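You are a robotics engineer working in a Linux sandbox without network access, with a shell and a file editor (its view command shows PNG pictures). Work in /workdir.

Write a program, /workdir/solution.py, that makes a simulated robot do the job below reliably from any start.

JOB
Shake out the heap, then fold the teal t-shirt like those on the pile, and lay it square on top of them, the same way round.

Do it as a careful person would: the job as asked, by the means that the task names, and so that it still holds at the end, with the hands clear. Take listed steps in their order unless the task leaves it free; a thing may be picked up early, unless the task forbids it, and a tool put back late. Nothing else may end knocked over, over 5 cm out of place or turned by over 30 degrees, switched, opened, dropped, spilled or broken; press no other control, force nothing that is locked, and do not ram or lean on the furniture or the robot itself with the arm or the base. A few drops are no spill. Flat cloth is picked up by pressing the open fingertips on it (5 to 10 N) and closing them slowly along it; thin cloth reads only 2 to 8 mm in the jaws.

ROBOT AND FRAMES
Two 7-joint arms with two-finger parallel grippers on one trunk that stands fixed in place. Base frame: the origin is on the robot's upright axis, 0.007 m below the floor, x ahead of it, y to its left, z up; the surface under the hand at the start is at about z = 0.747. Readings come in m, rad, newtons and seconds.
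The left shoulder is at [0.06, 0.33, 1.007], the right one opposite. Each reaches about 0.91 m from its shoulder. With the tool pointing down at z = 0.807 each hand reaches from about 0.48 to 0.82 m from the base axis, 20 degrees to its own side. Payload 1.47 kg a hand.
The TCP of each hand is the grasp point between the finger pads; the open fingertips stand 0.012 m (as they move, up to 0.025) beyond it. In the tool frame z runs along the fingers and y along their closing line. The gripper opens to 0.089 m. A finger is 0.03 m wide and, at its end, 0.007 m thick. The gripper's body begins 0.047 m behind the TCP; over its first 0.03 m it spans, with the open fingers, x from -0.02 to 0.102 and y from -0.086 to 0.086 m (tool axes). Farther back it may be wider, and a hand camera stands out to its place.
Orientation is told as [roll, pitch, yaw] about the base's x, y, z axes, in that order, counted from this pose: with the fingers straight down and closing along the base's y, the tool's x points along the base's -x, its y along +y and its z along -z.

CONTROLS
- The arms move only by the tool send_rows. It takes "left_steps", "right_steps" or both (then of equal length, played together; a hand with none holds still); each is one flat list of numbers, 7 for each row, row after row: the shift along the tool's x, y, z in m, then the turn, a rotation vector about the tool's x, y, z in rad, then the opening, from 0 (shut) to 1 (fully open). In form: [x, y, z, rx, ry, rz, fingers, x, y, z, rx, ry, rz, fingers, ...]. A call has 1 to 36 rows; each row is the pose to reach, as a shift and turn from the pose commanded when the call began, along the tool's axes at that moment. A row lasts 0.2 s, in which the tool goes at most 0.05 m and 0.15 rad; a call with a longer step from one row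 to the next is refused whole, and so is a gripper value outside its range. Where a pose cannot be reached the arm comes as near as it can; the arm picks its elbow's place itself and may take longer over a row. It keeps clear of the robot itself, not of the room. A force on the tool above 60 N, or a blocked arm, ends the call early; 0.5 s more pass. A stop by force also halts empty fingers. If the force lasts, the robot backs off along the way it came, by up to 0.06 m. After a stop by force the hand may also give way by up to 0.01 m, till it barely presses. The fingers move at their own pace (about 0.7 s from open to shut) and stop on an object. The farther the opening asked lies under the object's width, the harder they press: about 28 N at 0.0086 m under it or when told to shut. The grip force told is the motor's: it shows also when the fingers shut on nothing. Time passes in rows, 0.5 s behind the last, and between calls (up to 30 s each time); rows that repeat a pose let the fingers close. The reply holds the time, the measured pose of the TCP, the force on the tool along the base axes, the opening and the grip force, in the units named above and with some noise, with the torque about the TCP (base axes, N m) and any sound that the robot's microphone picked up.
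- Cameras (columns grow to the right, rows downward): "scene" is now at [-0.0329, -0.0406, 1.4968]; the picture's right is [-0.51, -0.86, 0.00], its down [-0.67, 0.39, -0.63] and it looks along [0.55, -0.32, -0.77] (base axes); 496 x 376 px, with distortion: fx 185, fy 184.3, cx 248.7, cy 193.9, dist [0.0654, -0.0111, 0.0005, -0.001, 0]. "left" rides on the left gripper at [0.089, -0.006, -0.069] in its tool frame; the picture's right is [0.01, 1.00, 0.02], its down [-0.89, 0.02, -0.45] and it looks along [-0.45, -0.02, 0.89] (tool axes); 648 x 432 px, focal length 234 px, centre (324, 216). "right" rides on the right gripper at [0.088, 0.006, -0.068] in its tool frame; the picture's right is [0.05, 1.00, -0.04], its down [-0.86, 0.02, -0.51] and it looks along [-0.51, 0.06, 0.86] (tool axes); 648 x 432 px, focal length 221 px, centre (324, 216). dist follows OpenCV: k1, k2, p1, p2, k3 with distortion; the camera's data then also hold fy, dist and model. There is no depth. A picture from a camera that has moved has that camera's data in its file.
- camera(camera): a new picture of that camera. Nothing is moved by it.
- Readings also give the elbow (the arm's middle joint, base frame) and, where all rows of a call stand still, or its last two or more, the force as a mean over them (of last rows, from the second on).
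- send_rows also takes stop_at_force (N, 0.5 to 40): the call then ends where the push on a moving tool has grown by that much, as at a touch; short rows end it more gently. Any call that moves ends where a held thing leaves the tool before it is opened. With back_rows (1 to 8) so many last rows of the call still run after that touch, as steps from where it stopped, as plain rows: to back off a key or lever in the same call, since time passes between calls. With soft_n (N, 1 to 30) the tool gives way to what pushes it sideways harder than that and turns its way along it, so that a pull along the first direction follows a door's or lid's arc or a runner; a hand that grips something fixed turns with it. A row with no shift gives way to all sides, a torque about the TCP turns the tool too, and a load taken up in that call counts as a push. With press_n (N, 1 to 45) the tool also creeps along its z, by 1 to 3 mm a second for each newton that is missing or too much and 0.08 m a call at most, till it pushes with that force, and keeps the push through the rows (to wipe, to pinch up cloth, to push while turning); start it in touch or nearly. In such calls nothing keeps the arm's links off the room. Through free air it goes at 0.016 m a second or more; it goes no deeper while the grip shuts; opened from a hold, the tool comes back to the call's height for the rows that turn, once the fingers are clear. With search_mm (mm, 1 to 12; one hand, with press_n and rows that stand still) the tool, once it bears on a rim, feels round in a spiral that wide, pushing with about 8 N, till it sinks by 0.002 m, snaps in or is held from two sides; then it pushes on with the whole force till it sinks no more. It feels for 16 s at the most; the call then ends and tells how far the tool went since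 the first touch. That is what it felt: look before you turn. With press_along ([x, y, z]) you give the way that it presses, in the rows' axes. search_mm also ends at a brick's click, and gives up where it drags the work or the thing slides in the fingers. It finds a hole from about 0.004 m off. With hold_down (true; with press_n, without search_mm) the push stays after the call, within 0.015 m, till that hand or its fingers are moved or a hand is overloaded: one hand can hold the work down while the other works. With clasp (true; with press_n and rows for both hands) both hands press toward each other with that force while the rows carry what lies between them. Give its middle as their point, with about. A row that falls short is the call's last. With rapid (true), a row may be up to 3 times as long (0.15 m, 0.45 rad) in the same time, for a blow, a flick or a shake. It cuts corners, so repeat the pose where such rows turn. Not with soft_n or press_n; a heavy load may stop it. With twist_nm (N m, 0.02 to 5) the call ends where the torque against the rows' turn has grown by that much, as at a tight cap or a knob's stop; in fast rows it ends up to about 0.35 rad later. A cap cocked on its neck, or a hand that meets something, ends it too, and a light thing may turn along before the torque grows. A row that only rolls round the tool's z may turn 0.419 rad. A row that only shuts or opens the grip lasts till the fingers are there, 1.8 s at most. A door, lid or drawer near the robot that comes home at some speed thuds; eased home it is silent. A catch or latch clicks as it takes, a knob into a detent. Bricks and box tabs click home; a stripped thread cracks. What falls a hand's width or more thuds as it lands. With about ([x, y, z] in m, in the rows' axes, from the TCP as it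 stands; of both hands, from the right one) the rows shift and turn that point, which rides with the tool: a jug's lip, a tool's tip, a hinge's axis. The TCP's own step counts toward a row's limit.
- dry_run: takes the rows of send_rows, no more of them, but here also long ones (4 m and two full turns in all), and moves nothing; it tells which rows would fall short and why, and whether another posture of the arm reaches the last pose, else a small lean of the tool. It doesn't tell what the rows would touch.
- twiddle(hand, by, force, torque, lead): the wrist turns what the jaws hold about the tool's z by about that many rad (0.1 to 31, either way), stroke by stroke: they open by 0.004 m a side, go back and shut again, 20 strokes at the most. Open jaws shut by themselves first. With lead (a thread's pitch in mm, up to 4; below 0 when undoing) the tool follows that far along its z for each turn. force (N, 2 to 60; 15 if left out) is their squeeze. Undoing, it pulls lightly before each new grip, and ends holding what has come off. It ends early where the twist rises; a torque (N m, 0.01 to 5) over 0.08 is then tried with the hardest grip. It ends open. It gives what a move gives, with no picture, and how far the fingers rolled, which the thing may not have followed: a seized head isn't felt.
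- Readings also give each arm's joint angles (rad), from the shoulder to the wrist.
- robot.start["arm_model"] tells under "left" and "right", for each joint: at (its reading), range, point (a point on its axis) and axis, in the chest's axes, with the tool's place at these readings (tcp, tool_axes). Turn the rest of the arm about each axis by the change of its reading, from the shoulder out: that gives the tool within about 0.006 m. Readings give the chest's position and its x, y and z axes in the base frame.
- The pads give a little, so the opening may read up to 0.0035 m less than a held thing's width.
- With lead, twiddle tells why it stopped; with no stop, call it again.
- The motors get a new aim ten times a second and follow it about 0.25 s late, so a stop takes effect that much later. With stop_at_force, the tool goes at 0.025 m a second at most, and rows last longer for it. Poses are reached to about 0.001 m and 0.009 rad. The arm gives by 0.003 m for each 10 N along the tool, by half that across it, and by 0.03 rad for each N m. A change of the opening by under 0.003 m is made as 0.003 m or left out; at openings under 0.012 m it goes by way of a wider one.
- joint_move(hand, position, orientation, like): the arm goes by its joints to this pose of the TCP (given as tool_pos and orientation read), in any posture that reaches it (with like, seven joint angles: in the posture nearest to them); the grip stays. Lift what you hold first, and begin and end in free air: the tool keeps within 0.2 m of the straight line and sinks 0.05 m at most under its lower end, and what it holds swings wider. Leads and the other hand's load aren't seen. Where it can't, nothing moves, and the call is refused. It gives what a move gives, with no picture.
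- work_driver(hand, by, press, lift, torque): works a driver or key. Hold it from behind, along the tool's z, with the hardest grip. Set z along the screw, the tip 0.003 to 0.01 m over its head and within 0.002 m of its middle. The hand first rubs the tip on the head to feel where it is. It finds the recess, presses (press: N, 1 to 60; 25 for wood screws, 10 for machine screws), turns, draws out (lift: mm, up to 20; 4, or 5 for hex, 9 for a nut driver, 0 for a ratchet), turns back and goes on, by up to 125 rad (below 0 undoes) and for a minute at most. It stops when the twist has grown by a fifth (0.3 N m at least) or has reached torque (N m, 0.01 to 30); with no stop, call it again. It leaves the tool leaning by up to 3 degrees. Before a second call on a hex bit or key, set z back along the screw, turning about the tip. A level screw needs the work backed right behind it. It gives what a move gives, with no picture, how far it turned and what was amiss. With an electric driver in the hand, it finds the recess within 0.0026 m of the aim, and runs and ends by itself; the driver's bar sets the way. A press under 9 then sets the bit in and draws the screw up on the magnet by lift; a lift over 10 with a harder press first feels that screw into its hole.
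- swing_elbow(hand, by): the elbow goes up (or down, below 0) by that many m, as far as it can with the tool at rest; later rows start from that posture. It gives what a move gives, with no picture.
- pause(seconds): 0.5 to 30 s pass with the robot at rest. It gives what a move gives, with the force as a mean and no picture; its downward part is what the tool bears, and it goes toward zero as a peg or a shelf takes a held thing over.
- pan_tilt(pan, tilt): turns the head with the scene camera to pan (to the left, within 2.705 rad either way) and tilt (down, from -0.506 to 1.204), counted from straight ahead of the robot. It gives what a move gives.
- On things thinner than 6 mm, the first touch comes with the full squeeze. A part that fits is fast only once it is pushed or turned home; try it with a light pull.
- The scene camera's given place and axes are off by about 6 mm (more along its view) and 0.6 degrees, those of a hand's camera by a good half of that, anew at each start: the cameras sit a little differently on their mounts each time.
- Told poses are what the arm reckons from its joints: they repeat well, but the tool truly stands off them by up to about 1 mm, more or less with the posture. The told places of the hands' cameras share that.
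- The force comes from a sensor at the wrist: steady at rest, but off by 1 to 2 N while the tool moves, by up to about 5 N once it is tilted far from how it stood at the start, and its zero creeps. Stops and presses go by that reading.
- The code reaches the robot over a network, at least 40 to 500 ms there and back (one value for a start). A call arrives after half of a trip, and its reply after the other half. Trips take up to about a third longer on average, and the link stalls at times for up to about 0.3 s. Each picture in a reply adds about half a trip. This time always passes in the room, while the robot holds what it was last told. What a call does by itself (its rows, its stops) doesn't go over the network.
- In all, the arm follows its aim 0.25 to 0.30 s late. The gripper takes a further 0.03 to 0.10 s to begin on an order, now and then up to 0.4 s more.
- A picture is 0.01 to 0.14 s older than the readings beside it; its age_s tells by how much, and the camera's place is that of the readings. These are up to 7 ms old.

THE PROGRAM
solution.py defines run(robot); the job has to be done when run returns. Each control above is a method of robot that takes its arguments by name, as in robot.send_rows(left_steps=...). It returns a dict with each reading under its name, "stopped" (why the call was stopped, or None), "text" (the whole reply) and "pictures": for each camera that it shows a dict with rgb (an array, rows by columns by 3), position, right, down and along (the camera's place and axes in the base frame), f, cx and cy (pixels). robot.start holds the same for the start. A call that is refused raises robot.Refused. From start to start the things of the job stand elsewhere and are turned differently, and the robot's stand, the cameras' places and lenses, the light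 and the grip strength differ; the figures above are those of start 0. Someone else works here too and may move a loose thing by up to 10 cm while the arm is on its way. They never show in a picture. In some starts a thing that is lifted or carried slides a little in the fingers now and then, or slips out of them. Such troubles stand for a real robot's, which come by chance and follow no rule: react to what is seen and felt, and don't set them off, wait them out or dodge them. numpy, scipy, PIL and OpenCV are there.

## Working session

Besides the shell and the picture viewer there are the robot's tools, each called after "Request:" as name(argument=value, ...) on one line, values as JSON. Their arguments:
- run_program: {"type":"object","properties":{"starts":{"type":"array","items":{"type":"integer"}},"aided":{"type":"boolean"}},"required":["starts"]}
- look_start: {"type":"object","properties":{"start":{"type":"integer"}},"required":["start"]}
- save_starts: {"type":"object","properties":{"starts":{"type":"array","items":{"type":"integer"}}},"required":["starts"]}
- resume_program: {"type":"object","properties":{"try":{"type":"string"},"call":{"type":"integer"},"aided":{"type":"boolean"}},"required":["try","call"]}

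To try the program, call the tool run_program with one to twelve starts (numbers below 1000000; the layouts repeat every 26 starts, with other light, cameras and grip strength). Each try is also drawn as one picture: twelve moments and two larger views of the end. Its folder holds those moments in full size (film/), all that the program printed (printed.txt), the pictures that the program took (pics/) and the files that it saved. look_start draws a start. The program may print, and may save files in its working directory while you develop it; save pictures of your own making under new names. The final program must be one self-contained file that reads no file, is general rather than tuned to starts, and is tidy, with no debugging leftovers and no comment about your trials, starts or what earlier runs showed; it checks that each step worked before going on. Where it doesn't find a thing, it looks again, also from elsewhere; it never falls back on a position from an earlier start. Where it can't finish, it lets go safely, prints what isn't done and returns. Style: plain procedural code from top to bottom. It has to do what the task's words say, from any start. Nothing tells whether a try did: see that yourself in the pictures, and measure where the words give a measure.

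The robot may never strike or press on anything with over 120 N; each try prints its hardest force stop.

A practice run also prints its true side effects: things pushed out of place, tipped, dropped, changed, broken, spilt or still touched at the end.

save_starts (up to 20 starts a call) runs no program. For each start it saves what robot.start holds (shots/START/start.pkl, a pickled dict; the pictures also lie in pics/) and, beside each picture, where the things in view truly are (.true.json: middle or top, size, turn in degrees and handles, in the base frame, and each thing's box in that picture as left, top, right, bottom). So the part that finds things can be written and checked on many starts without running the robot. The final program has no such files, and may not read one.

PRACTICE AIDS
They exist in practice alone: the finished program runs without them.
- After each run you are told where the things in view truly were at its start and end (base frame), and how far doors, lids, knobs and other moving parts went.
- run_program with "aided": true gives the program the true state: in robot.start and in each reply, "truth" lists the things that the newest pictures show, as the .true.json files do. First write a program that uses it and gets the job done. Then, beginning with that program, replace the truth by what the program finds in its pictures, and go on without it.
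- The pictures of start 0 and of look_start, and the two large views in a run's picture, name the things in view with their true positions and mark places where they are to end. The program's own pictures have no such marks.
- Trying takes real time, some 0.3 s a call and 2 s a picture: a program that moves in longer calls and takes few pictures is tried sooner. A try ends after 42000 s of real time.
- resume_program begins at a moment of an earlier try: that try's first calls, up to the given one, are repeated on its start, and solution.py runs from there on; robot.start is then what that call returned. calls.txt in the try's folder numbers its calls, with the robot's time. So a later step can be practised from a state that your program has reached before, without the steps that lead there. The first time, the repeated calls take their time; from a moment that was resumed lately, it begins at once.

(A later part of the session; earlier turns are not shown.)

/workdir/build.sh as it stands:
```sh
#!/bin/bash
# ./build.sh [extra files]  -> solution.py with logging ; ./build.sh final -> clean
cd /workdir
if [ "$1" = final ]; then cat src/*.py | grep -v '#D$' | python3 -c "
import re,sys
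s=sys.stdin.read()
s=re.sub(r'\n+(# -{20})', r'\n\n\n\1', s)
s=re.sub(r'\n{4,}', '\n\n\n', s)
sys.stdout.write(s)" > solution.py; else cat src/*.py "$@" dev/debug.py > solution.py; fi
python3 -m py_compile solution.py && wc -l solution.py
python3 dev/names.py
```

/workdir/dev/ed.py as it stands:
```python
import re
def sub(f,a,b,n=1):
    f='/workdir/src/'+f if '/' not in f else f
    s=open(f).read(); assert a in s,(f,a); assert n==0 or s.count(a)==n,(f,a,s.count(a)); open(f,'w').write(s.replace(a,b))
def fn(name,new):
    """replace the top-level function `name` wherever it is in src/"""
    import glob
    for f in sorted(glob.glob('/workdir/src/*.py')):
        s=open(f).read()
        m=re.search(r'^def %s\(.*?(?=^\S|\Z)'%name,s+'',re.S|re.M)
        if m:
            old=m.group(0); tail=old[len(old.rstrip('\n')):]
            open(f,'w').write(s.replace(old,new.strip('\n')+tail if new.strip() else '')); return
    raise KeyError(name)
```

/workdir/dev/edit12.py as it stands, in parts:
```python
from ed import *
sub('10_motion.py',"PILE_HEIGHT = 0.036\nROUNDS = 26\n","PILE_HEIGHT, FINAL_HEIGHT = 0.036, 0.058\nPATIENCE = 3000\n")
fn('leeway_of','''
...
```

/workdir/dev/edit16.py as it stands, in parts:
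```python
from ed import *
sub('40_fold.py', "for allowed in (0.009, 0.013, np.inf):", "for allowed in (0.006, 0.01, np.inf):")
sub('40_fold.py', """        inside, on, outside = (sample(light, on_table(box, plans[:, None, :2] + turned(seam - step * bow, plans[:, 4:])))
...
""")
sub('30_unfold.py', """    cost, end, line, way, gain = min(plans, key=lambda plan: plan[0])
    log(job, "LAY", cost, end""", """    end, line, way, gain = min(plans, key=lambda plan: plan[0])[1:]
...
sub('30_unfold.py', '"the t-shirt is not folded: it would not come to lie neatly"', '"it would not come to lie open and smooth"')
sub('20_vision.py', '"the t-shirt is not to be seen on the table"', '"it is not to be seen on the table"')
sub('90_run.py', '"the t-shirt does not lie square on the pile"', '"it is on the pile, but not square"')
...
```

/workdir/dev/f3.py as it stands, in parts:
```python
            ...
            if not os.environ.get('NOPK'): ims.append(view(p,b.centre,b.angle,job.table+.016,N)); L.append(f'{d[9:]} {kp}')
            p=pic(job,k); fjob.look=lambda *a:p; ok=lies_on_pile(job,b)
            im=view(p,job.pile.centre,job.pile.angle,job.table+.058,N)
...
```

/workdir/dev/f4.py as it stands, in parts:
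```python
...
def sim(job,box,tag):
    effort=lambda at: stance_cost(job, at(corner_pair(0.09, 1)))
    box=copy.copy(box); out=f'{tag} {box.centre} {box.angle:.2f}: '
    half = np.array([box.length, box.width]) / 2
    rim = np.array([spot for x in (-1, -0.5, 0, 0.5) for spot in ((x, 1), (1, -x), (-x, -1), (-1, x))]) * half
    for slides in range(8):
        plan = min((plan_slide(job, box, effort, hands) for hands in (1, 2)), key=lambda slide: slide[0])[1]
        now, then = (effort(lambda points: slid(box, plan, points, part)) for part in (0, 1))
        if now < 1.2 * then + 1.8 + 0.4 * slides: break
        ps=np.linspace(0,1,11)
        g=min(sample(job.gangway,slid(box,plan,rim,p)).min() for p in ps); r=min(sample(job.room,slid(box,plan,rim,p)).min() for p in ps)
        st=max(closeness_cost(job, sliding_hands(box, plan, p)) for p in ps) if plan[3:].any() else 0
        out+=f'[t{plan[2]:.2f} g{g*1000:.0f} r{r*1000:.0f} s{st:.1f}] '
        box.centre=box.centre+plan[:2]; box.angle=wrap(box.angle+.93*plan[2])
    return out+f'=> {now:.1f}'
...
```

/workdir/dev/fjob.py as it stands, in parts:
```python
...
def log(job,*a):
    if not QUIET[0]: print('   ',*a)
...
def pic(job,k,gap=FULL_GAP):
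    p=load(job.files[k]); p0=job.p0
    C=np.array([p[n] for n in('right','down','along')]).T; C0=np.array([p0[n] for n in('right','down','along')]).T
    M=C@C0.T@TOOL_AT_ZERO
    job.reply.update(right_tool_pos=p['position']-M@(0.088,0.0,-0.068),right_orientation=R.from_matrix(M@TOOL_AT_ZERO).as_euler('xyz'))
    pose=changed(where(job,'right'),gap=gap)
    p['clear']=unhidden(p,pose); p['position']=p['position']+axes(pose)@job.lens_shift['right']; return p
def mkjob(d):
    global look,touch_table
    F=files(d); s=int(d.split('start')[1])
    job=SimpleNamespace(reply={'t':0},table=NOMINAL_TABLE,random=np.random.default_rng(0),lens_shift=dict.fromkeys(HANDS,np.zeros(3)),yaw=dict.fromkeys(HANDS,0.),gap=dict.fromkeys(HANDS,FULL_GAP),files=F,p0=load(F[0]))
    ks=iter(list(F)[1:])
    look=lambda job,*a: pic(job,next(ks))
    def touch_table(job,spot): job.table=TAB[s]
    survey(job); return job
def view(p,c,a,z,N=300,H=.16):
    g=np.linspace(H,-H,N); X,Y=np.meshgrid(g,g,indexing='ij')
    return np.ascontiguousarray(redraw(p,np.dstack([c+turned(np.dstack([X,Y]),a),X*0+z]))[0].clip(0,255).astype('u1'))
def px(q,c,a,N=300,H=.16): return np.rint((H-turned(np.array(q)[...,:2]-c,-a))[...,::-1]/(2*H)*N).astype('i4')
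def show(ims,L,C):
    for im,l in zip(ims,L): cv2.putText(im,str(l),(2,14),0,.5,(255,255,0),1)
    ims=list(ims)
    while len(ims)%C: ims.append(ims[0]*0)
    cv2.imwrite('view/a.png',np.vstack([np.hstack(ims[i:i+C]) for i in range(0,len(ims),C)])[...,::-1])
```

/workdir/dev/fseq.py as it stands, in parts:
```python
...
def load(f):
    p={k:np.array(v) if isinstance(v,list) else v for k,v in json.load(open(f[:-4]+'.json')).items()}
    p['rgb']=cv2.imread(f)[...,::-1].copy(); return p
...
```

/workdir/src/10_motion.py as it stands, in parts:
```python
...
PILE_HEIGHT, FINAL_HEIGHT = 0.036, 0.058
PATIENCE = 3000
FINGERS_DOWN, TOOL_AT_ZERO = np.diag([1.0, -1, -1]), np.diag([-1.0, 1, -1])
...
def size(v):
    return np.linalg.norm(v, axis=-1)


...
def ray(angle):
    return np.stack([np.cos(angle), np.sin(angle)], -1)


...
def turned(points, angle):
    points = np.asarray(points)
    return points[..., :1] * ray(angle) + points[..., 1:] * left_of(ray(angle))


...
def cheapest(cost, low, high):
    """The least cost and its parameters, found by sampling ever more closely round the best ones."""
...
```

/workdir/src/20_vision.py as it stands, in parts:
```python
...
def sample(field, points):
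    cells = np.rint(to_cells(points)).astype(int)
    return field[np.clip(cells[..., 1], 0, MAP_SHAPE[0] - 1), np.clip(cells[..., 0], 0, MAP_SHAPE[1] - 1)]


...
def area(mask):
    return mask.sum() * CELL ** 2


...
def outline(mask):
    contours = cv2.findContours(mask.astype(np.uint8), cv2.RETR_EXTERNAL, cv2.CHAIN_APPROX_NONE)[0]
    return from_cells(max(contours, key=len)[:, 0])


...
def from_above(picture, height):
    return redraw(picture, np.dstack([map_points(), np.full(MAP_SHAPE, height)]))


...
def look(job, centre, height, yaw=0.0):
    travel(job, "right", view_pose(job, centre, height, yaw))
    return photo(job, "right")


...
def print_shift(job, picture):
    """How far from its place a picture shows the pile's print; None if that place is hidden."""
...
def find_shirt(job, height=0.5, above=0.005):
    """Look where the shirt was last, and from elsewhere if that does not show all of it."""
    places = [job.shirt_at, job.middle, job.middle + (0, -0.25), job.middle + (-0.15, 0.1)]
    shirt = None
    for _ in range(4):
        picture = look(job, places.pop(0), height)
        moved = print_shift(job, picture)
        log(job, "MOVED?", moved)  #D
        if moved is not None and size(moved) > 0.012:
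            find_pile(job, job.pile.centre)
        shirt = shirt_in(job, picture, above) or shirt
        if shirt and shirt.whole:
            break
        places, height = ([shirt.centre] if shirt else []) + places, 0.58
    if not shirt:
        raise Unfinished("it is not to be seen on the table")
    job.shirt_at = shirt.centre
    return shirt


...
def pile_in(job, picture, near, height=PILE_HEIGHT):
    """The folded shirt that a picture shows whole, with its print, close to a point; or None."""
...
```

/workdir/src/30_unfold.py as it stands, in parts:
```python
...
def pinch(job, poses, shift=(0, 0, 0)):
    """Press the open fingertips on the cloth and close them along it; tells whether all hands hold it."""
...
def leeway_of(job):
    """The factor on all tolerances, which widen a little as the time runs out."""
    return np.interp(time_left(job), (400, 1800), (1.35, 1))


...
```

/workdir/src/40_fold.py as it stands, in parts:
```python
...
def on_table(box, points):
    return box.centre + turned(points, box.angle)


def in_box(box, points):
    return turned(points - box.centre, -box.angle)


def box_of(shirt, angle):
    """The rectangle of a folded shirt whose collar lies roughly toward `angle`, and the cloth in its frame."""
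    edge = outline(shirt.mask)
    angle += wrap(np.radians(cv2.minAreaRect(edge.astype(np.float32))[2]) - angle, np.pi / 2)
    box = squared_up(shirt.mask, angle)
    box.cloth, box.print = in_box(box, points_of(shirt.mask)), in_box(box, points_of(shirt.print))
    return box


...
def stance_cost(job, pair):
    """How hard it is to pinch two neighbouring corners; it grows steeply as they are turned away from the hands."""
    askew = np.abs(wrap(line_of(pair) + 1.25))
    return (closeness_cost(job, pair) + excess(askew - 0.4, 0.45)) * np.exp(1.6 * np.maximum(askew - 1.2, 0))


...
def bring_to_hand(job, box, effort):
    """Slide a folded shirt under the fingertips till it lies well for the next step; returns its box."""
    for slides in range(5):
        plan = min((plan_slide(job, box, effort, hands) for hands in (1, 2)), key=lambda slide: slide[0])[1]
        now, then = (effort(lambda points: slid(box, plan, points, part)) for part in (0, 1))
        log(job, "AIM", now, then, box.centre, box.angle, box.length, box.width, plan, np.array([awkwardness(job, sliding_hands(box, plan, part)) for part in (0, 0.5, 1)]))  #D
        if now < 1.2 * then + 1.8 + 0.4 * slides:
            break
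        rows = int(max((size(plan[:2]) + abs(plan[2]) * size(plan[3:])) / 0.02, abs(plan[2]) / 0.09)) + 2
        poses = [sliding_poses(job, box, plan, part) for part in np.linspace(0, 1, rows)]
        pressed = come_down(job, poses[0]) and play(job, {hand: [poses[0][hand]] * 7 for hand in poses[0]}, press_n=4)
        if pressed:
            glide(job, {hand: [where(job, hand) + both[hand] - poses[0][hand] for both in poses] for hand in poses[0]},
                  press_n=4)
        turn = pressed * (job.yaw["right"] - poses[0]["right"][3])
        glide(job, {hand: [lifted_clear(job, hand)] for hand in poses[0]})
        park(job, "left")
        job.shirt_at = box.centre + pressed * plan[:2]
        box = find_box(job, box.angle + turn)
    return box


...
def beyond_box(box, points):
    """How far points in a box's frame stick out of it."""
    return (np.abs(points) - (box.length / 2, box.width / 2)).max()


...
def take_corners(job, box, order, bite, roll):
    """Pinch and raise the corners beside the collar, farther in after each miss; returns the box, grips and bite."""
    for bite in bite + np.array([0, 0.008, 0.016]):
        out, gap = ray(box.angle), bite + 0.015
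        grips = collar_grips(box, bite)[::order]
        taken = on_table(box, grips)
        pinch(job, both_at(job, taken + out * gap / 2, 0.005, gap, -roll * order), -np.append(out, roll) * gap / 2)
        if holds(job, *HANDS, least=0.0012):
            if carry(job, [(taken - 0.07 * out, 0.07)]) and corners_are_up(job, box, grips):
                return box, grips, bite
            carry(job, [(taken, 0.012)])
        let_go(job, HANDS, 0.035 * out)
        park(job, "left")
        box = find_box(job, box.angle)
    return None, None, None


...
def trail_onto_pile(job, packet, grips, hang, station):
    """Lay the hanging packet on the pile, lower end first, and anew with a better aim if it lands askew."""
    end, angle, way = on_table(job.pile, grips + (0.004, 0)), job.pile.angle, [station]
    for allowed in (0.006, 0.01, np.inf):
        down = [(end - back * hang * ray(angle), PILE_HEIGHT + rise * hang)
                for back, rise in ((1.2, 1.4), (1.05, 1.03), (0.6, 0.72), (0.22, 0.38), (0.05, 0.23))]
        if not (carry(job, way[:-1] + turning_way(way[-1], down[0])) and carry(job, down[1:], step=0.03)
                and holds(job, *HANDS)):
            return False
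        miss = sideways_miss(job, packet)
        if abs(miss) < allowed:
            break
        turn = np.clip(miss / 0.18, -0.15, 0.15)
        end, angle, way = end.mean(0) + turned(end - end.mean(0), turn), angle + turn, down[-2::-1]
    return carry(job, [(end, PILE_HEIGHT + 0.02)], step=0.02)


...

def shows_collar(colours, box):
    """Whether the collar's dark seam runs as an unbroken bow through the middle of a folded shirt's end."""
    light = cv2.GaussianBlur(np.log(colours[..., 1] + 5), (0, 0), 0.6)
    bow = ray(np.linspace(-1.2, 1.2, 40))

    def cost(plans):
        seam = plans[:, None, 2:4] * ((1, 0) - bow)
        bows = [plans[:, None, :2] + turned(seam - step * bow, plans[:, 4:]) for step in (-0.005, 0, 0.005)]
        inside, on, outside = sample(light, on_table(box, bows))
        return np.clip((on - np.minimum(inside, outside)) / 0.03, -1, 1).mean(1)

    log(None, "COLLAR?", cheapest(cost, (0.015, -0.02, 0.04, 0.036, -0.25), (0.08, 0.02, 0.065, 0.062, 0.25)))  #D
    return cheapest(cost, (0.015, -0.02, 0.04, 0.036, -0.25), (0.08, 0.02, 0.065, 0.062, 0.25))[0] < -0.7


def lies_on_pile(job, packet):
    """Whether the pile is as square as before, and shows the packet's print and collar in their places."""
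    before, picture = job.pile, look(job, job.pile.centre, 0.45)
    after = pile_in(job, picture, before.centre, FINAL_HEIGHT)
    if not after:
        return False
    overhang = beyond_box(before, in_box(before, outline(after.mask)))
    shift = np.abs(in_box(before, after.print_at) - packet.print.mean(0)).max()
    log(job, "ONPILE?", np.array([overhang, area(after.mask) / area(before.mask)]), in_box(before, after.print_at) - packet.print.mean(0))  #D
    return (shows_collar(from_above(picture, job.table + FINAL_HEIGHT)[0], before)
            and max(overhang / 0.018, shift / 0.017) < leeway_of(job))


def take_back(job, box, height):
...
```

```bash
cd /workdir && cat > dev/edit18.py <<'EOF'
from ed import *
fn('shows_collar', '''
def collar_flaw(colours, box):
    """The share of the collar's dark seam that is not seen as a bow in the middle of a folded shirt's end."""
    light = cv2.GaussianBlur(np.log(colours[..., 1] + 5), (0, 0), 0.6)
    bow = -ray(np.linspace(-1.2, 1.2, 40))

    def cost(plans):
        middle, radii, tilt = plans[:, None, :2], plans[:, None, 2:4], plans[:, 4:]
        inside, on, outside = (sample(light, on_table(box, middle + turned((radii + step) * bow, tilt)))
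                               for step in (-0.004, 0, 0.004))
        darkness = (inside + outside) / 2 - np.abs(inside - outside) / 4 - on
        return 1 - np.clip(darkness / 0.02, -1, 1).mean(1)

    log(None, "COLLAR?", cheapest(cost, (0.065, -0.018, 0.04, 0.036, -0.25), (0.125, 0.018, 0.065, 0.062, 0.25)))  #D
    return cheapest(cost, (0.065, -0.018, 0.04, 0.036, -0.25), (0.125, 0.018, 0.065, 0.062, 0.25))[0]
''')
fn('lies_on_pile', '''
def lies_on_pile(job, packet):
    """Whether the pile is as square as before, and shows the packet's print and collar in their places."""
    before = job.pile
    after = pile_in(job, look(job, before.centre, 0.45), before.centre, FINAL_HEIGHT)
    if not after:
        return False
    overhang = beyond_box(before, in_box(before, outline(after.mask)))
    shift = np.abs(in_box(before, after.print_at) - packet.print.mean(0)).max()
    log(job, "ONPILE?", np.array([overhang, area(after.mask) / area(before.mask)]), in_box(before, after.print_at) - packet.print.mean(0))  #D
    close_up = from_above(look(job, on_table(before, (0.07, 0)), 0.32), job.table + FINAL_HEIGHT)[0]
    return max(overhang / 0.018, shift / 0.017, collar_flaw(close_up, before) / 0.25) < leeway_of(job)
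''')
sub('40_fold.py', "for slides in range(5):", "for slides in range(8):")
sub('40_fold.py', """        taken = on_table(box, grips)
        pinch(""", """        taken = on_table(box, grips)
        log(job, "STANCE", stance_cost(job, taken))  #D
        if stance_cost(job, taken) > 25:
            break
        pinch(""")
sub('40_fold.py', "PILE_HEIGHT + 0.02)], step=0.02)", "PILE_HEIGHT + 0.022)], step=0.02)")
EOF
cd dev && python3 edit18.py && cd .. && cat > dev/f7.py <<'EOF'
from fjob import *
D=pickle.load(open('/tmp/onpile.pkl','rb'))
R_=[]
for n,p,b,t in D:
    col=from_above(p,t+FINAL_HEIGHT)[0]
    R_.append((collar_flaw(col,b),n,view(p,on_table(b,(0.02,0)),b.angle,t+FINAL_HEIGHT,240,.125)))
R_.sort(key=lambda r:-r[0])
show([r[2] for r in R_[:16]],['%s: %.2f'%(r[1],r[0]) for r in R_],8)
EOF
python3 dev/f7.py
```

```text
(no output)
```

View /workdir/view/a.png

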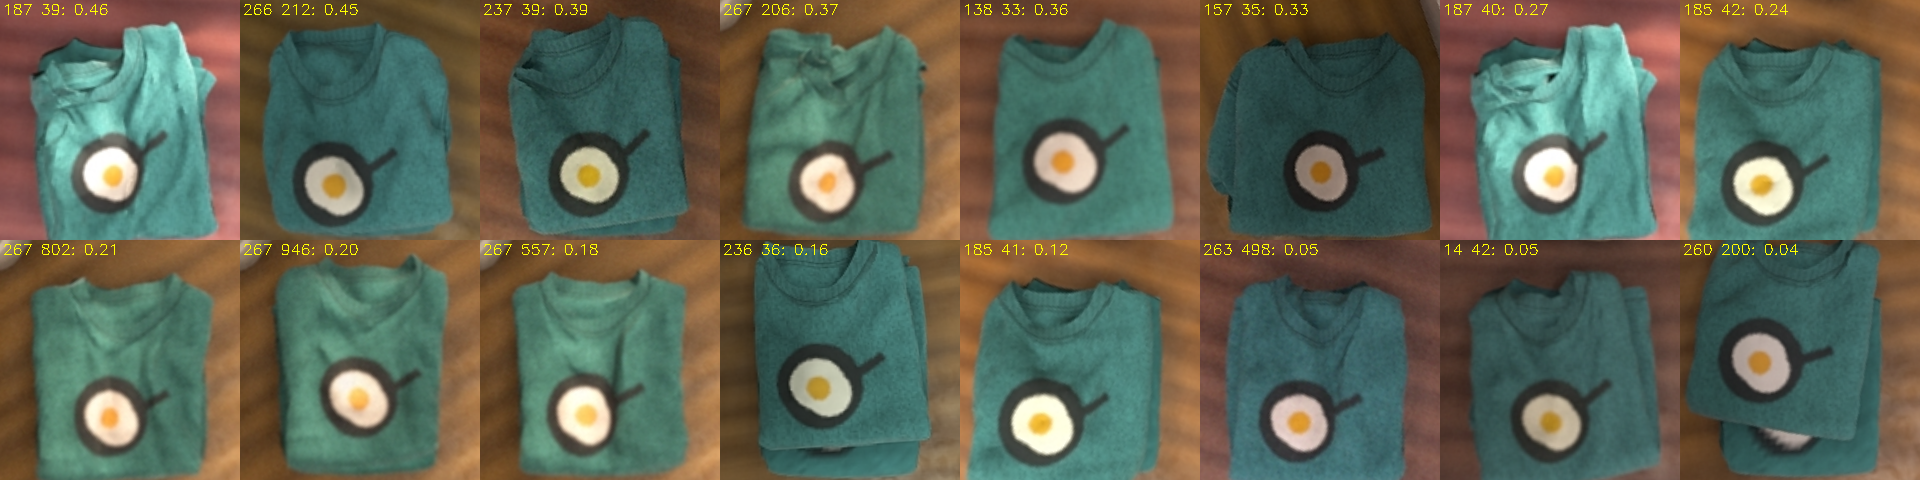

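```bash
cd /workdir && cat > dev/f10.py <<'EOF'
from fjob import *
for d in sorted(os.path.basename(x) for x in glob.glob('runs/037*')):
    job=mkjob(d); out=[]; last=np.zeros(2)
    for k in list(job.files)[8:]:
        p=pic(job,k)
        if p['position'][2]<1.1: continue
        s=print_shift(job,p)
        if s is not None and size(s-last)>.007: out.append(f'{k}:{(s*1000).round()}'); last=s
    print(d,*out)
job=mkjob('037_start264'); ims=[]; ks=[31,506,518,534,608,617,625,628,727,741,752,755]
for k in ks:
    im=view(pic(job,k),job.pile.centre+(0.03,-.08),0,job.table+.036,300,.22)
    cv2.polylines(im,[px(outline(job.pile.mask),job.pile.centre+(0.03,-.08),0,300,.22)],True,(255,255,0),1); ims.append(im)
show(ims,ks,6)
EOF
python3 dev/f10.py
```

```text
037_start25
037_start260 200:[14.  7.] 212:[2. 1.]
037_start261
037_start262 487:[-6. 19.]
037_start263 498:[-7.  7.]
037_start264 625:[11. -6.] 752:[24. -8.]
037_start265 426:[-13.   2.]
037_start266 212:[-9. 15.]
037_start267 946:[ 13. -22.]
037_start268
037_start269 457:[-2.  9.]
037_start270 225:[-2. 11.]
```

View /workdir/view/a.png

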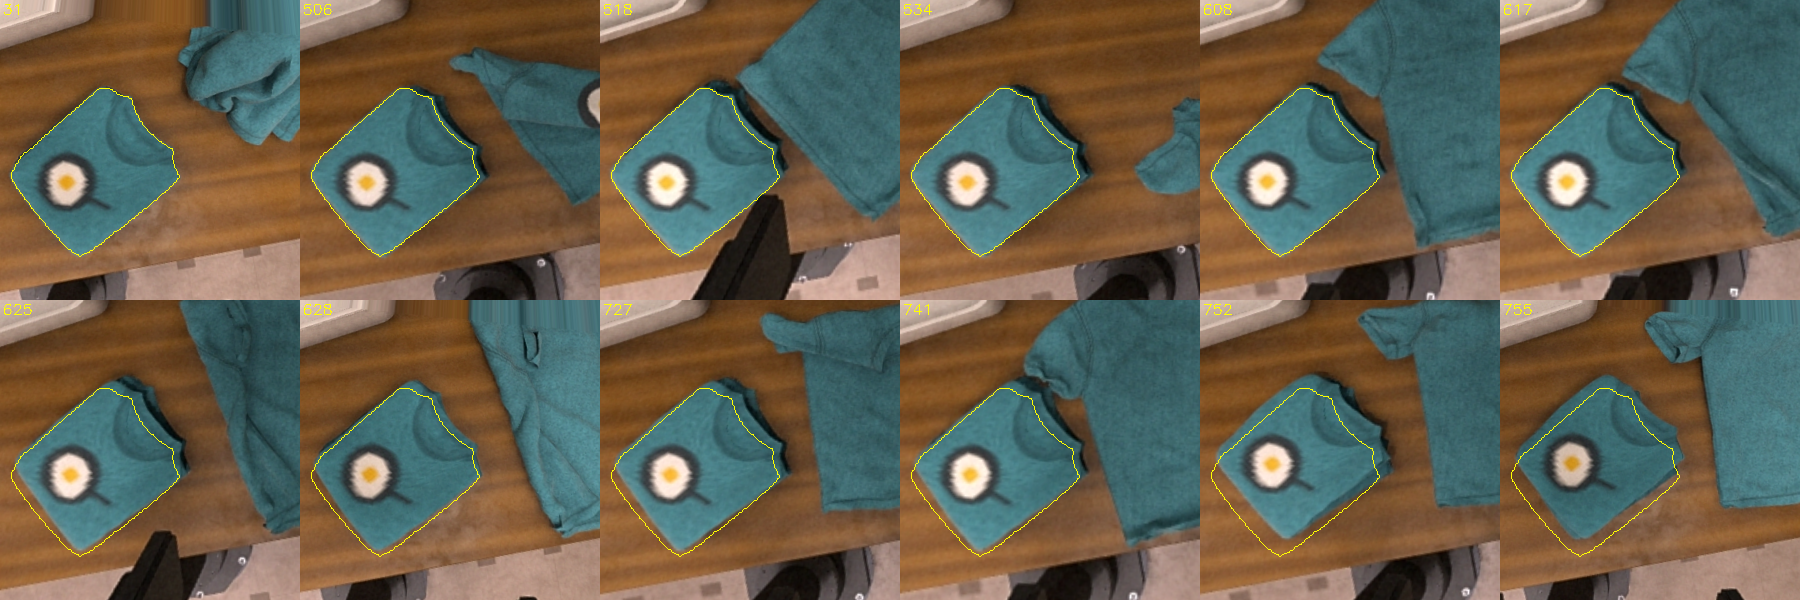

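```bash
cd /workdir && cat > dev/edit19.py <<'EOF'
from ed import *
sub('20_vision.py', "size(moved) > 0.012", "size(moved) > 0.007")
sub('10_motion.py', "PATIENCE = 3000", "PATIENCE = 3800")
sub('30_unfold.py', "(400, 1800), (1.35, 1)", "(600, 2400), (1.3, 1)")
EOF
cd dev && python3 edit19.py && cd .. && cat runs/03[3-6]*/log.txt | grep "MOVED" | grep -v None | sed 's/.*MOVED? \[//; s/\]//' | awk '{d=sqrt($1*$1+$2*$2); n++; if(d>0.005)a++; if(d>0.007)b++} END{print n,a,b}'; ./build.sh && python3 dev/mock2.py 033_start182 26 32 | tail -3; tail -5 /tmp/mock/log.txt | cut -c1-150; cat dev/mock2.py | tail -22; ./build.sh final
```

```text
840 14 12
1578 solution.py
True
True
[17 0/3]  mv r [ 0.508 -0.328  1.106 -0.     0.326 -0.   ] F[0.0, 0.0, 0.0] g89.0:0  !! None ['']
[18 0/3]  mv r [ 0.508 -0.328  1.106  0.     0.326 -0.   ] F[0.0, 0.0, 0.0] g89.0:0 {'joint': 1} !! None ['']
[19 0/3] photo 16 right 
[19 0/3] MOVED? [0.002 0.001]
[19 0/3] AIM 0.0 0.0 [ 0.475 -0.315] -2.946937373856387 0.42217392111997176 0.17556724993049183 [ 0.001  0.002 -0.011 -0.     0.069] [0.015 0.    0.  
# smoke test of the later steps on recorded pictures: mock2.py RUN firstphoto
import sys
src_=open('/workdir/dev/mock.py').read().replace("G['run'](Bot())","")
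exec(src_)
from types import SimpleNamespace
class B2(Bot):
    def camera(s,camera):
        k=next((k for k in range(s.k,len(P)+1) if P[k-1]['hand']==camera),len(P)); s.k=k+1
        return dict(pictures={camera:P[k-1]['picture']})
sys.path.insert(0,'/workdir/dev'); from util import ph
def mk(k):
    b=B2(); b.k=k; job=ph(sys.argv[1],k)[0]; job.robot=G['_Wrap'](b); job.reply=b.r(); job.yaw=dict(left=0,right=0); job.lens_shift=dict(left=np.zeros(3),right=np.zeros(3)); return job
_bth=G['bring_to_hand']; G['bring_to_hand']=lambda job,box,effort:(effort(lambda p:G['on_table'](box,p)),box)[1]
G['unhidden']=lambda p,pose:p['clear']
K=int(sys.argv[2]); job=mk(K)
T=ph(sys.argv[1],K)[2]; a=G['heading'](np.array(T['neck'])-T['centre'])
pk=G['halve'](job,G['find_box'](job,a)); job.robot.r.k=int(sys.argv[3]); T=ph(sys.argv[1],job.robot.r.k)[2]; pk=G['find_box'](job,G['heading'](np.array(T['neck'])-T['centre'])); print(bool(G['stack'](job,pk))); print(G['lies_on_pile'](job,pk)); G['set_down'](job)
job=mk(K); job.robot.r.camera=lambda camera:dict(pictures={camera:P[K-1]['picture']}); _bth(job,G['find_box'](job,a),lambda at:G['stance_cost'](job,at(G['corner_pair'](0.09,-1))))
1493 solution.py
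```

```bash
cd /workdir && grep -H "MOVED" runs/03[3-6]*/log.txt | grep -v None | sed 's/\/log.txt.*MOVED? \[/ /; s/\]//' | awk '{d=sqrt($2*$2+$3*$3); if(d>0.005) print}'; cp -r src old/src_039; cp solution.py old/solution_039.py; grep -c "log_\|log(job\|log(None" solution.py
```

```text
runs/034_start212  0.014 -0.004
runs/036_start15 0.002 0.005
runs/036_start15 0.003 0.005
runs/036_start21  0.007 -0.003
runs/036_start21  0.007 -0.004
runs/036_start21  0.007 -0.004
runs/036_start21  0.007 -0.003
runs/036_start21  0.007 -0.004
runs/036_start21  0.007 -0.004
runs/036_start21  0.007 -0.004
runs/036_start21  0.007 -0.004
runs/036_start21  0.007 -0.005
runs/036_start21  0.007 -0.005
runs/036_start21  0.007 -0.004
0
```

Request:
run_program(starts=[289,290,291,293,297,298,301,303,306,307,308,310])

```text
start 289: the program ran to its end; ended at 572 s after 200 calls; force stops 0; side effects: none; picture: runs/039_start289/film.png
truly, at the start (base frame, m): teal t-shirt middle [0.587, -0.277, 0.763], its own corners (two of the hem, then the upper outer ends) [[0.635, -0.3, 0.734], [0.605, -0.3, 0.744], [0.662, -0.2, 0.734], [0.564, -0.356, 0.734]], the middle of its top edge [0.558, -0.182, 0.742], 19% lying open; folded teal t-shirt middle [0.562, -0.043, 0.763]; folded teal t-shirt middle [0.564, -0.035, 0.743]
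truly, at the end (base frame, m): teal t-shirt middle [0.541, -0.047, 0.785], its own corners (two of the hem, then the upper outer ends) [[0.617, 0.013, 0.786], [0.61, -0.058, 0.784], [0.607, -0.102, 0.785], [0.483, -0.023, 0.779]], the middle of its top edge [0.639, 0.009, 0.776], 28% lying open

start 290: the simulator could not run this start; take another

start 291: the program ran to its end; ended at 449 s after 165 calls; force stops 0; side effects: none; picture: runs/039_start291/film.png
truly, at the start (base frame, m): teal t-shirt middle [0.57, -0.367, 0.771], its own corners (two of the hem, then the upper outer ends) [[0.598, -0.459, 0.746], [0.633, -0.392, 0.746], [0.67, -0.307, 0.746], [0.526, -0.439, 0.746]], the middle of its top edge [0.581, -0.284, 0.747], 20% lying open; folded teal t-shirt middle [0.432, 0.012, 0.775]; folded teal t-shirt middle [0.436, 0.02, 0.755]
truly, at the end (base frame, m): teal t-shirt middle [0.406, 0.009, 0.795], its own corners (two of the hem, then the upper outer ends) [[0.524, 0.058, 0.804], [0.486, -0.042, 0.799], [0.408, -0.072, 0.792], [0.346, 0.032, 0.791]], the middle of its top edge [0.5, 0.037, 0.804], 27% lying open

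start 293: the program ran to its end; ended at 451 s after 159 calls; force stops 0; side effects: none; picture: runs/039_start293/film.png
truly, at the start (base frame, m): teal t-shirt middle [0.478, -0.383, 0.782], its own corners (two of the hem, then the upper outer ends) [[0.477, -0.428, 0.75], [0.487, -0.395, 0.75], [0.573, -0.35, 0.749], [0.435, -0.462, 0.749]], the middle of its top edge [0.482, -0.342, 0.75], 18% lying open; folded teal t-shirt middle [0.432, -0.035, 0.778]; folded teal t-shirt middle [0.44, -0.033, 0.758]
truly, at the end (base frame, m): teal t-shirt middle [0.421, -0.025, 0.799], its own corners (two of the hem, then the upper outer ends) [[0.502, -0.081, 0.798], [0.479, -0.093, 0.796], [0.411, -0.026, 0.801], [0.436, 0.023, 0.795]], the middle of its top edge [0.506, -0.091, 0.799], 26% lying open

start 297: the program ran to its end; ended at 1589 s after 542 calls; force stops 0; side effects: none; picture: runs/039_start297/film.png
truly, at the start (base frame, m): teal t-shirt middle [0.484, -0.421, 0.776], its own corners (two of the hem, then the upper outer ends) [[0.463, -0.385, 0.741], [0.481, -0.385, 0.758], [0.462, -0.47, 0.74], [0.552, -0.372, 0.74]], the middle of its top edge [0.518, -0.467, 0.741], 18% lying open; folded teal t-shirt middle [0.429, -0.067, 0.769]; folded teal t-shirt middle [0.433, -0.059, 0.749]; white basket middle [0.73, -0.057, 0.769], turned -80.0 degrees
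truly, at the end (base frame, m): teal t-shirt middle [0.425, -0.063, 0.785], its own corners (two of the hem, then the upper outer ends) [[0.507, -0.031, 0.783], [0.519, -0.04, 0.782], [0.423, -0.012, 0.787], [0.42, -0.026, 0.781]], the middle of its top edge [0.532, -0.029, 0.78], 26% lying open

start 298: the program ran to its end; ended at 541 s after 183 calls; force stops 0; side effects: none; picture: runs/039_start298/film.png
truly, at the start (base frame, m): teal t-shirt middle [0.556, -0.262, 0.769], its own corners (two of the hem, then the upper outer ends) [[0.583, -0.281, 0.735], [0.569, -0.252, 0.735], [0.491, -0.194, 0.734], [0.523, -0.358, 0.734]], the middle of its top edge [0.474, -0.268, 0.735], 20% lying open; folded teal t-shirt middle [0.478, 0.154, 0.763]; folded teal t-shirt middle [0.47, 0.158, 0.743]
truly, at the end (base frame, m): teal t-shirt middle [0.481, 0.154, 0.783], its own corners (two of the hem, then the upper outer ends) [[0.409, 0.218, 0.781], [0.536, 0.243, 0.782], [0.508, 0.175, 0.78], [0.459, 0.157, 0.782]], the middle of its top edge [0.472, 0.246, 0.79], 27% lying open

start 301: the program ran to its end; ended at 505 s after 166 calls; force stops 0; side effects: none; picture: runs/039_start301/film.png
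truly, at the start (base frame, m): teal t-shirt middle [0.523, -0.23, 0.763], its own corners (two of the hem, then the upper outer ends) [[0.535, -0.299, 0.732], [0.532, -0.244, 0.732], [0.617, -0.179, 0.732], [0.457, -0.292, 0.732]], the middle of its top edge [0.526, -0.136, 0.732], 19% lying open; folded teal t-shirt middle [0.45, -0.009, 0.76]; folded teal t-shirt middle [0.45, 0.0, 0.74]; white basket middle [0.77, 0.16, 0.761], turned -101.0 degrees
truly, at the end (base frame, m): teal t-shirt middle [0.428, -0.012, 0.782], its own corners (two of the hem, then the upper outer ends) [[0.508, 0.059, 0.786], [0.518, 0.01, 0.781], [0.399, 0.01, 0.787], [0.334, 0.012, 0.777]], the middle of its top edge [0.518, 0.054, 0.786], 28% lying open

start 303: the program ran to its end; ended at 347 s after 125 calls; force stops 0; side effects: none; picture: runs/039_start303/film.png
truly, at the start (base frame, m): teal t-shirt middle [0.561, -0.295, 0.779], its own corners (two of the hem, then the upper outer ends) [[0.64, -0.334, 0.75], [0.583, -0.284, 0.75], [0.513, -0.209, 0.749], [0.544, -0.376, 0.749]], the middle of its top edge [0.467, -0.287, 0.749], 21% lying open; folded teal t-shirt middle [0.503, 0.04, 0.777]; folded teal t-shirt middle [0.506, 0.048, 0.758]
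truly, at the end (base frame, m): teal t-shirt middle [0.483, 0.036, 0.799], its own corners (two of the hem, then the upper outer ends) [[0.568, 0.091, 0.802], [0.577, 0.042, 0.793], [0.473, 0.03, 0.792], [0.419, 0.055, 0.794]], the middle of its top edge [0.587, 0.078, 0.802], 28% lying open

start 306: the program ran to its end; ended at 479 s after 165 calls; force stops 0; side effects: none; picture: runs/039_start306/film.png
truly, at the start (base frame, m): teal t-shirt middle [0.629, -0.215, 0.778], its own corners (two of the hem, then the upper outer ends) [[0.607, -0.172, 0.748], [0.613, -0.259, 0.748], [0.644, -0.196, 0.748], [0.719, -0.155, 0.753]], the middle of its top edge [0.724, -0.23, 0.756], 20% lying open; folded teal t-shirt middle [0.533, 0.101, 0.776]; folded teal t-shirt middle [0.54, 0.106, 0.757]
truly, at the end (base frame, m): teal t-shirt middle [0.525, 0.109, 0.796], its own corners (two of the hem, then the upper outer ends) [[0.618, 0.115, 0.799], [0.6, 0.048, 0.797], [0.532, 0.054, 0.794], [0.556, 0.147, 0.795]], the middle of its top edge [0.619, 0.079, 0.788], 28% lying open

start 307: the program ran to its end; ended at 559 s after 197 calls; force stops 0; side effects: none; picture: runs/039_start307/film.png
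truly, at the start (base frame, m): teal t-shirt middle [0.522, -0.355, 0.76], its own corners (two of the hem, then the upper outer ends) [[0.581, -0.405, 0.733], [0.554, -0.357, 0.746], [0.575, -0.266, 0.738], [0.442, -0.396, 0.732]], the middle of its top edge [0.538, -0.251, 0.733], 22% lying open; folded teal t-shirt middle [0.514, -0.055, 0.761]; folded teal t-shirt middle [0.521, -0.05, 0.741]
truly, at the end (base frame, m): teal t-shirt middle [0.506, -0.053, 0.781], its own corners (two of the hem, then the upper outer ends) [[0.622, -0.05, 0.778], [0.572, -0.098, 0.777], [0.562, -0.048, 0.785], [0.437, 0.007, 0.777]], the middle of its top edge [0.614, -0.051, 0.786], 28% lying open

start 308: the program ran to its end; ended at 1802 s after 532 calls; force stops 0; side effects: none; picture: runs/039_start308/film.png
truly, at the start (base frame, m): teal t-shirt middle [0.634, -0.332, 0.77], its own corners (two of the hem, then the upper outer ends) [[0.568, -0.275, 0.746], [0.61, -0.318, 0.744], [0.575, -0.427, 0.744], [0.636, -0.226, 0.744]], the middle of its top edge [0.672, -0.408, 0.745], 22% lying open; folded teal t-shirt middle [0.517, 0.045, 0.773]; folded teal t-shirt middle [0.518, 0.053, 0.753]
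truly, at the end (base frame, m): teal t-shirt middle [0.506, 0.042, 0.793], its own corners (two of the hem, then the upper outer ends) [[0.578, 0.123, 0.797], [0.587, 0.058, 0.786], [0.534, 0.036, 0.788], [0.447, 0.077, 0.793]], the middle of its top edge [0.586, 0.105, 0.791], 26% lying open

start 310: the program ran to its end; ended at 948 s after 326 calls; force stops 0; side effects: none; picture: runs/039_start310/film.png
truly, at the start (base frame, m): teal t-shirt middle [0.583, -0.353, 0.779], its own corners (two of the hem, then the upper outer ends) [[0.527, -0.329, 0.75], [0.573, -0.333, 0.773], [0.483, -0.409, 0.75], [0.589, -0.288, 0.75]], the middle of its top edge [0.568, -0.454, 0.756], 19% lying open; folded teal t-shirt middle [0.501, -0.081, 0.779]; folded teal t-shirt middle [0.503, -0.073, 0.759]
truly, at the end (base frame, m): teal t-shirt middle [0.479, -0.091, 0.799], its own corners (two of the hem, then the upper outer ends) [[0.55, 0.022, 0.801], [0.575, -0.071, 0.803], [0.529, -0.129, 0.797], [0.393, -0.083, 0.808]], the middle of its top edge [0.562, -0.039, 0.808], 26% lying open
```

```bash
cd /workdir; ls runs/039_start290 2>&1 | head; tail -2 runs/039_start290/calls.txt; cat runs/039*/printed.txt; sed -i 's/^TAB={/TAB={289:.733,291:.745,293:.748,297:.739,298:.733,301:.730,303:.747,306:.746,307:.731,308:.743,310:.749,/' dev/fseq.py; python3 dev/f3.py $(cd runs; ls -d 039* | grep -v 290) | grep -v "  PILE" | cut -c1-100 | sed 's/np.float32//; s/array//'
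```

```text
pics
printed.txt
solution.py
039_start289 213 234 lays 1
    NEAT? [0.116 0.346 0.222 0.493] 0.2187799867779009 0.1891814763902398
    PRINT? [ 0.001 -0.006]tail: cannot open 'runs/039_start290/calls.txt' for reading: No such file or directory
Traceback (most recent call last):
  File "/workdir/dev/f3.py", line 14, in <module>
    print(d,kp,k,'lays',j-i-1); is_neat(job,b,job.pile.length+.003); print_is_in_place(job,b.print); shows_collar(sh.colours,b)
                                                                                                     ^^^^^^^^^^^^
NameError: name 'shows_collar' is not defined
```

```bash
cd /workdir && ls runs/039_start290/pics | wc -l; ls -la --time-style=full-iso runs/039_start290/pics | tail -3; ls -l --time-style=full-iso runs/039*/calls.txt | awk '{print $7,$9}'; sed -i 's/; shows_collar(sh.colours,b)//; s/p=pic(job,k); fjob.look=lambda \*a:p;/p=pic(job,k); it=iter([p,pic(job,seq[min(j+1,len(seq)-1)][0])]); fjob.look=lambda *a:next(it);/' dev/f3.py; python3 dev/f3.py $(cd runs; ls -d 039* | grep -v 290) | grep -v "  PILE" | sed 's/np.float32//; s/array//' | cut -c1-90
```

```text
318
-rw-r--r-- 1 agent agent 342602 1970-01-01 00:00:00.000000000 +0000 910_right.png
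-rw-r--r-- 1 agent agent    274 1970-01-01 00:00:00.000000000 +0000 916_scene.json
-rw-r--r-- 1 agent agent 252829 1970-01-01 00:00:00.000000000 +0000 916_scene.png
00:00:00.000000000 runs/039_start289/calls.txt
00:00:00.000000000 runs/039_start291/calls.txt
00:00:00.000000000 runs/039_start293/calls.txt
00:00:00.000000000 runs/039_start297/calls.txt
00:00:00.000000000 runs/039_start298/calls.txt
00:00:00.000000000 runs/039_start301/calls.txt
00:00:00.000000000 runs/039_start303/calls.txt
00:00:00.000000000 runs/039_start306/calls.txt
00:00:00.000000000 runs/039_start307/calls.txt
00:00:00.000000000 runs/039_start308/calls.txt
00:00:00.000000000 runs/039_start310/calls.txt
039_start289 213 234 lays 1
    NEAT? [0.116 0.346 0.222 0.493] 0.2187799867779009 0.1891814763902398
    PRINT? [ 0.001 -0.006]
    ONPILE? [0.013 1.077] [0.002 0.005]
    COLLAR? ((0.0), ([0.108, 0.014, 0.048, 0.042, 0.026]))
039_start291 175 195 lays 1
    NEAT? [0.214 0.345 0.257 0.378] 0.22277040495403883 0.17653268892305457
    PRINT? [-0.012  0.012]
    ONPILE? [0.014 0.915] [-0.012  0.003]
    COLLAR? ((0.0), ([0.089, 0.004, 0.06 , 0.04 , 0.028]))
039_start293 171 192 lays 1
    NEAT? [0.082 0.289 0.169 0.473] 0.21553376283920989 0.17588817648553698
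    PRINT? [-0.002 -0.004]
    ONPILE? [0.006 1.013] [-0.001  0.003]
    COLLAR? ((0.0), ([ 0.084, -0.009,  0.046,  0.051,  0.006]))
039_start297 203 224 lays 1
    NEAT? [0.234 0.043 0.313 0.626] 0.22276077455008897 0.18414731528702866
    PRINT? [0.002 0.003]
    ONPILE? [0.021 1.11 ] [-0.001 -0.002]
    COLLAR? ((0.0), ([0.085, 0.004, 0.042, 0.048, 0.201]))
039_start297 393 413 lays 1
    NEAT? [0.305 0.245 0.251 0.52 ] 0.224009004984438 0.17809792475799113
    PRINT? [-0.005  0.007]
    ONPILE? [0.009 0.999] [ 0.002 -0.   ]
    COLLAR? ((0.2972468), ([ 0.102,  0.012,  0.065,  0.042, -0.234]))
039_start297 575 594 lays 1
    NEAT? [0.398 0.642 0.173 0.187] 0.2117183487078001 0.1697614948962764
    PRINT? [ 0.009 -0.001]
    ONPILE? [0.014 1.004] [ 0.002 -0.   ]
    COLLAR? ((0.0), ([0.096, 0.001, 0.044, 0.05 , 0.143]))
039_start298 195 218 lays 2
    NEAT? [0.704 0.427 0.348 0.371] 0.20407732266203685 0.19093101273629887
    PRINT? [ 0.002 -0.009]
    ONPILE? [0.011 1.075] [0.01 0.  ]
    COLLAR? ((0.026108623), ([ 0.1  , -0.006,  0.05 ,  0.047, -0.244]))
039_start301 176 197 lays 1
    NEAT? [0.193 0.789 0.254 0.525] 0.2101993361682718 0.19651467063705597
    PRINT? [-0.     0.007]
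    ONPILE? [0.015 1.093] [-0.005 -0.002]
    COLLAR? ((0.0), ([0.078, 0.005, 0.042, 0.051, 0.009]))
039_start303 131 153 lays 1
    NEAT? [0.167 0.674 0.183 0.424] 0.21159332527217528 0.19400078176339725
    PRINT? [-0.004  0.004]
    ONPILE? [0.014 1.1  ] [-0.005  0.   ]
    COLLAR? ((0.0), ([ 0.083,  0.005,  0.05 ,  0.053, -0.059]))
039_start306 176 196 lays 1
    NEAT? [0.191 0.374 0.129 0.304] 0.21165774543477234 0.1874289063400837
    PRINT? [ 0.004 -0.001]
    ONPILE? [0.013 1.065] [0.006 0.007]
    COLLAR? ((0.0), ([ 0.1  ,  0.005,  0.048,  0.049, -0.216]))
039_start307 211 231 lays 1
    NEAT? [0.176 0.86  0.204 0.593] 0.22009210346100538 0.199916122805668
    PRINT? [-0.007  0.008]
    ONPILE? [0.012 1.121] [ 0.007 -0.   ]
    COLLAR? ((0.0), ([0.086, 0.018, 0.041, 0.045, 0.185]))
039_start308 560 580 lays 1
    NEAT? [0.958 0.563 0.196 0.156] 0.19937230157391544 0.17071076044457897
    PRINT? [-0.002 -0.008]
    ONPILE? [0.003 0.966] [-0.     0.002]
    COLLAR? ((0.07606697), ([ 0.08 , -0.004,  0.042,  0.046,  0.243]))
039_start310 350 369 lays 1
    NEAT? [0.287 0.054 0.263 0.442] 0.2139199154549959 0.18238979169099057
    PRINT? [-0.012 -0.003]
    ONPILE? [0.01  1.035] [-0.011  0.   ]
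    COLLAR? ((0.0017345548), ([0.068, 0.004, 0.048, 0.046, 0.163]))
```

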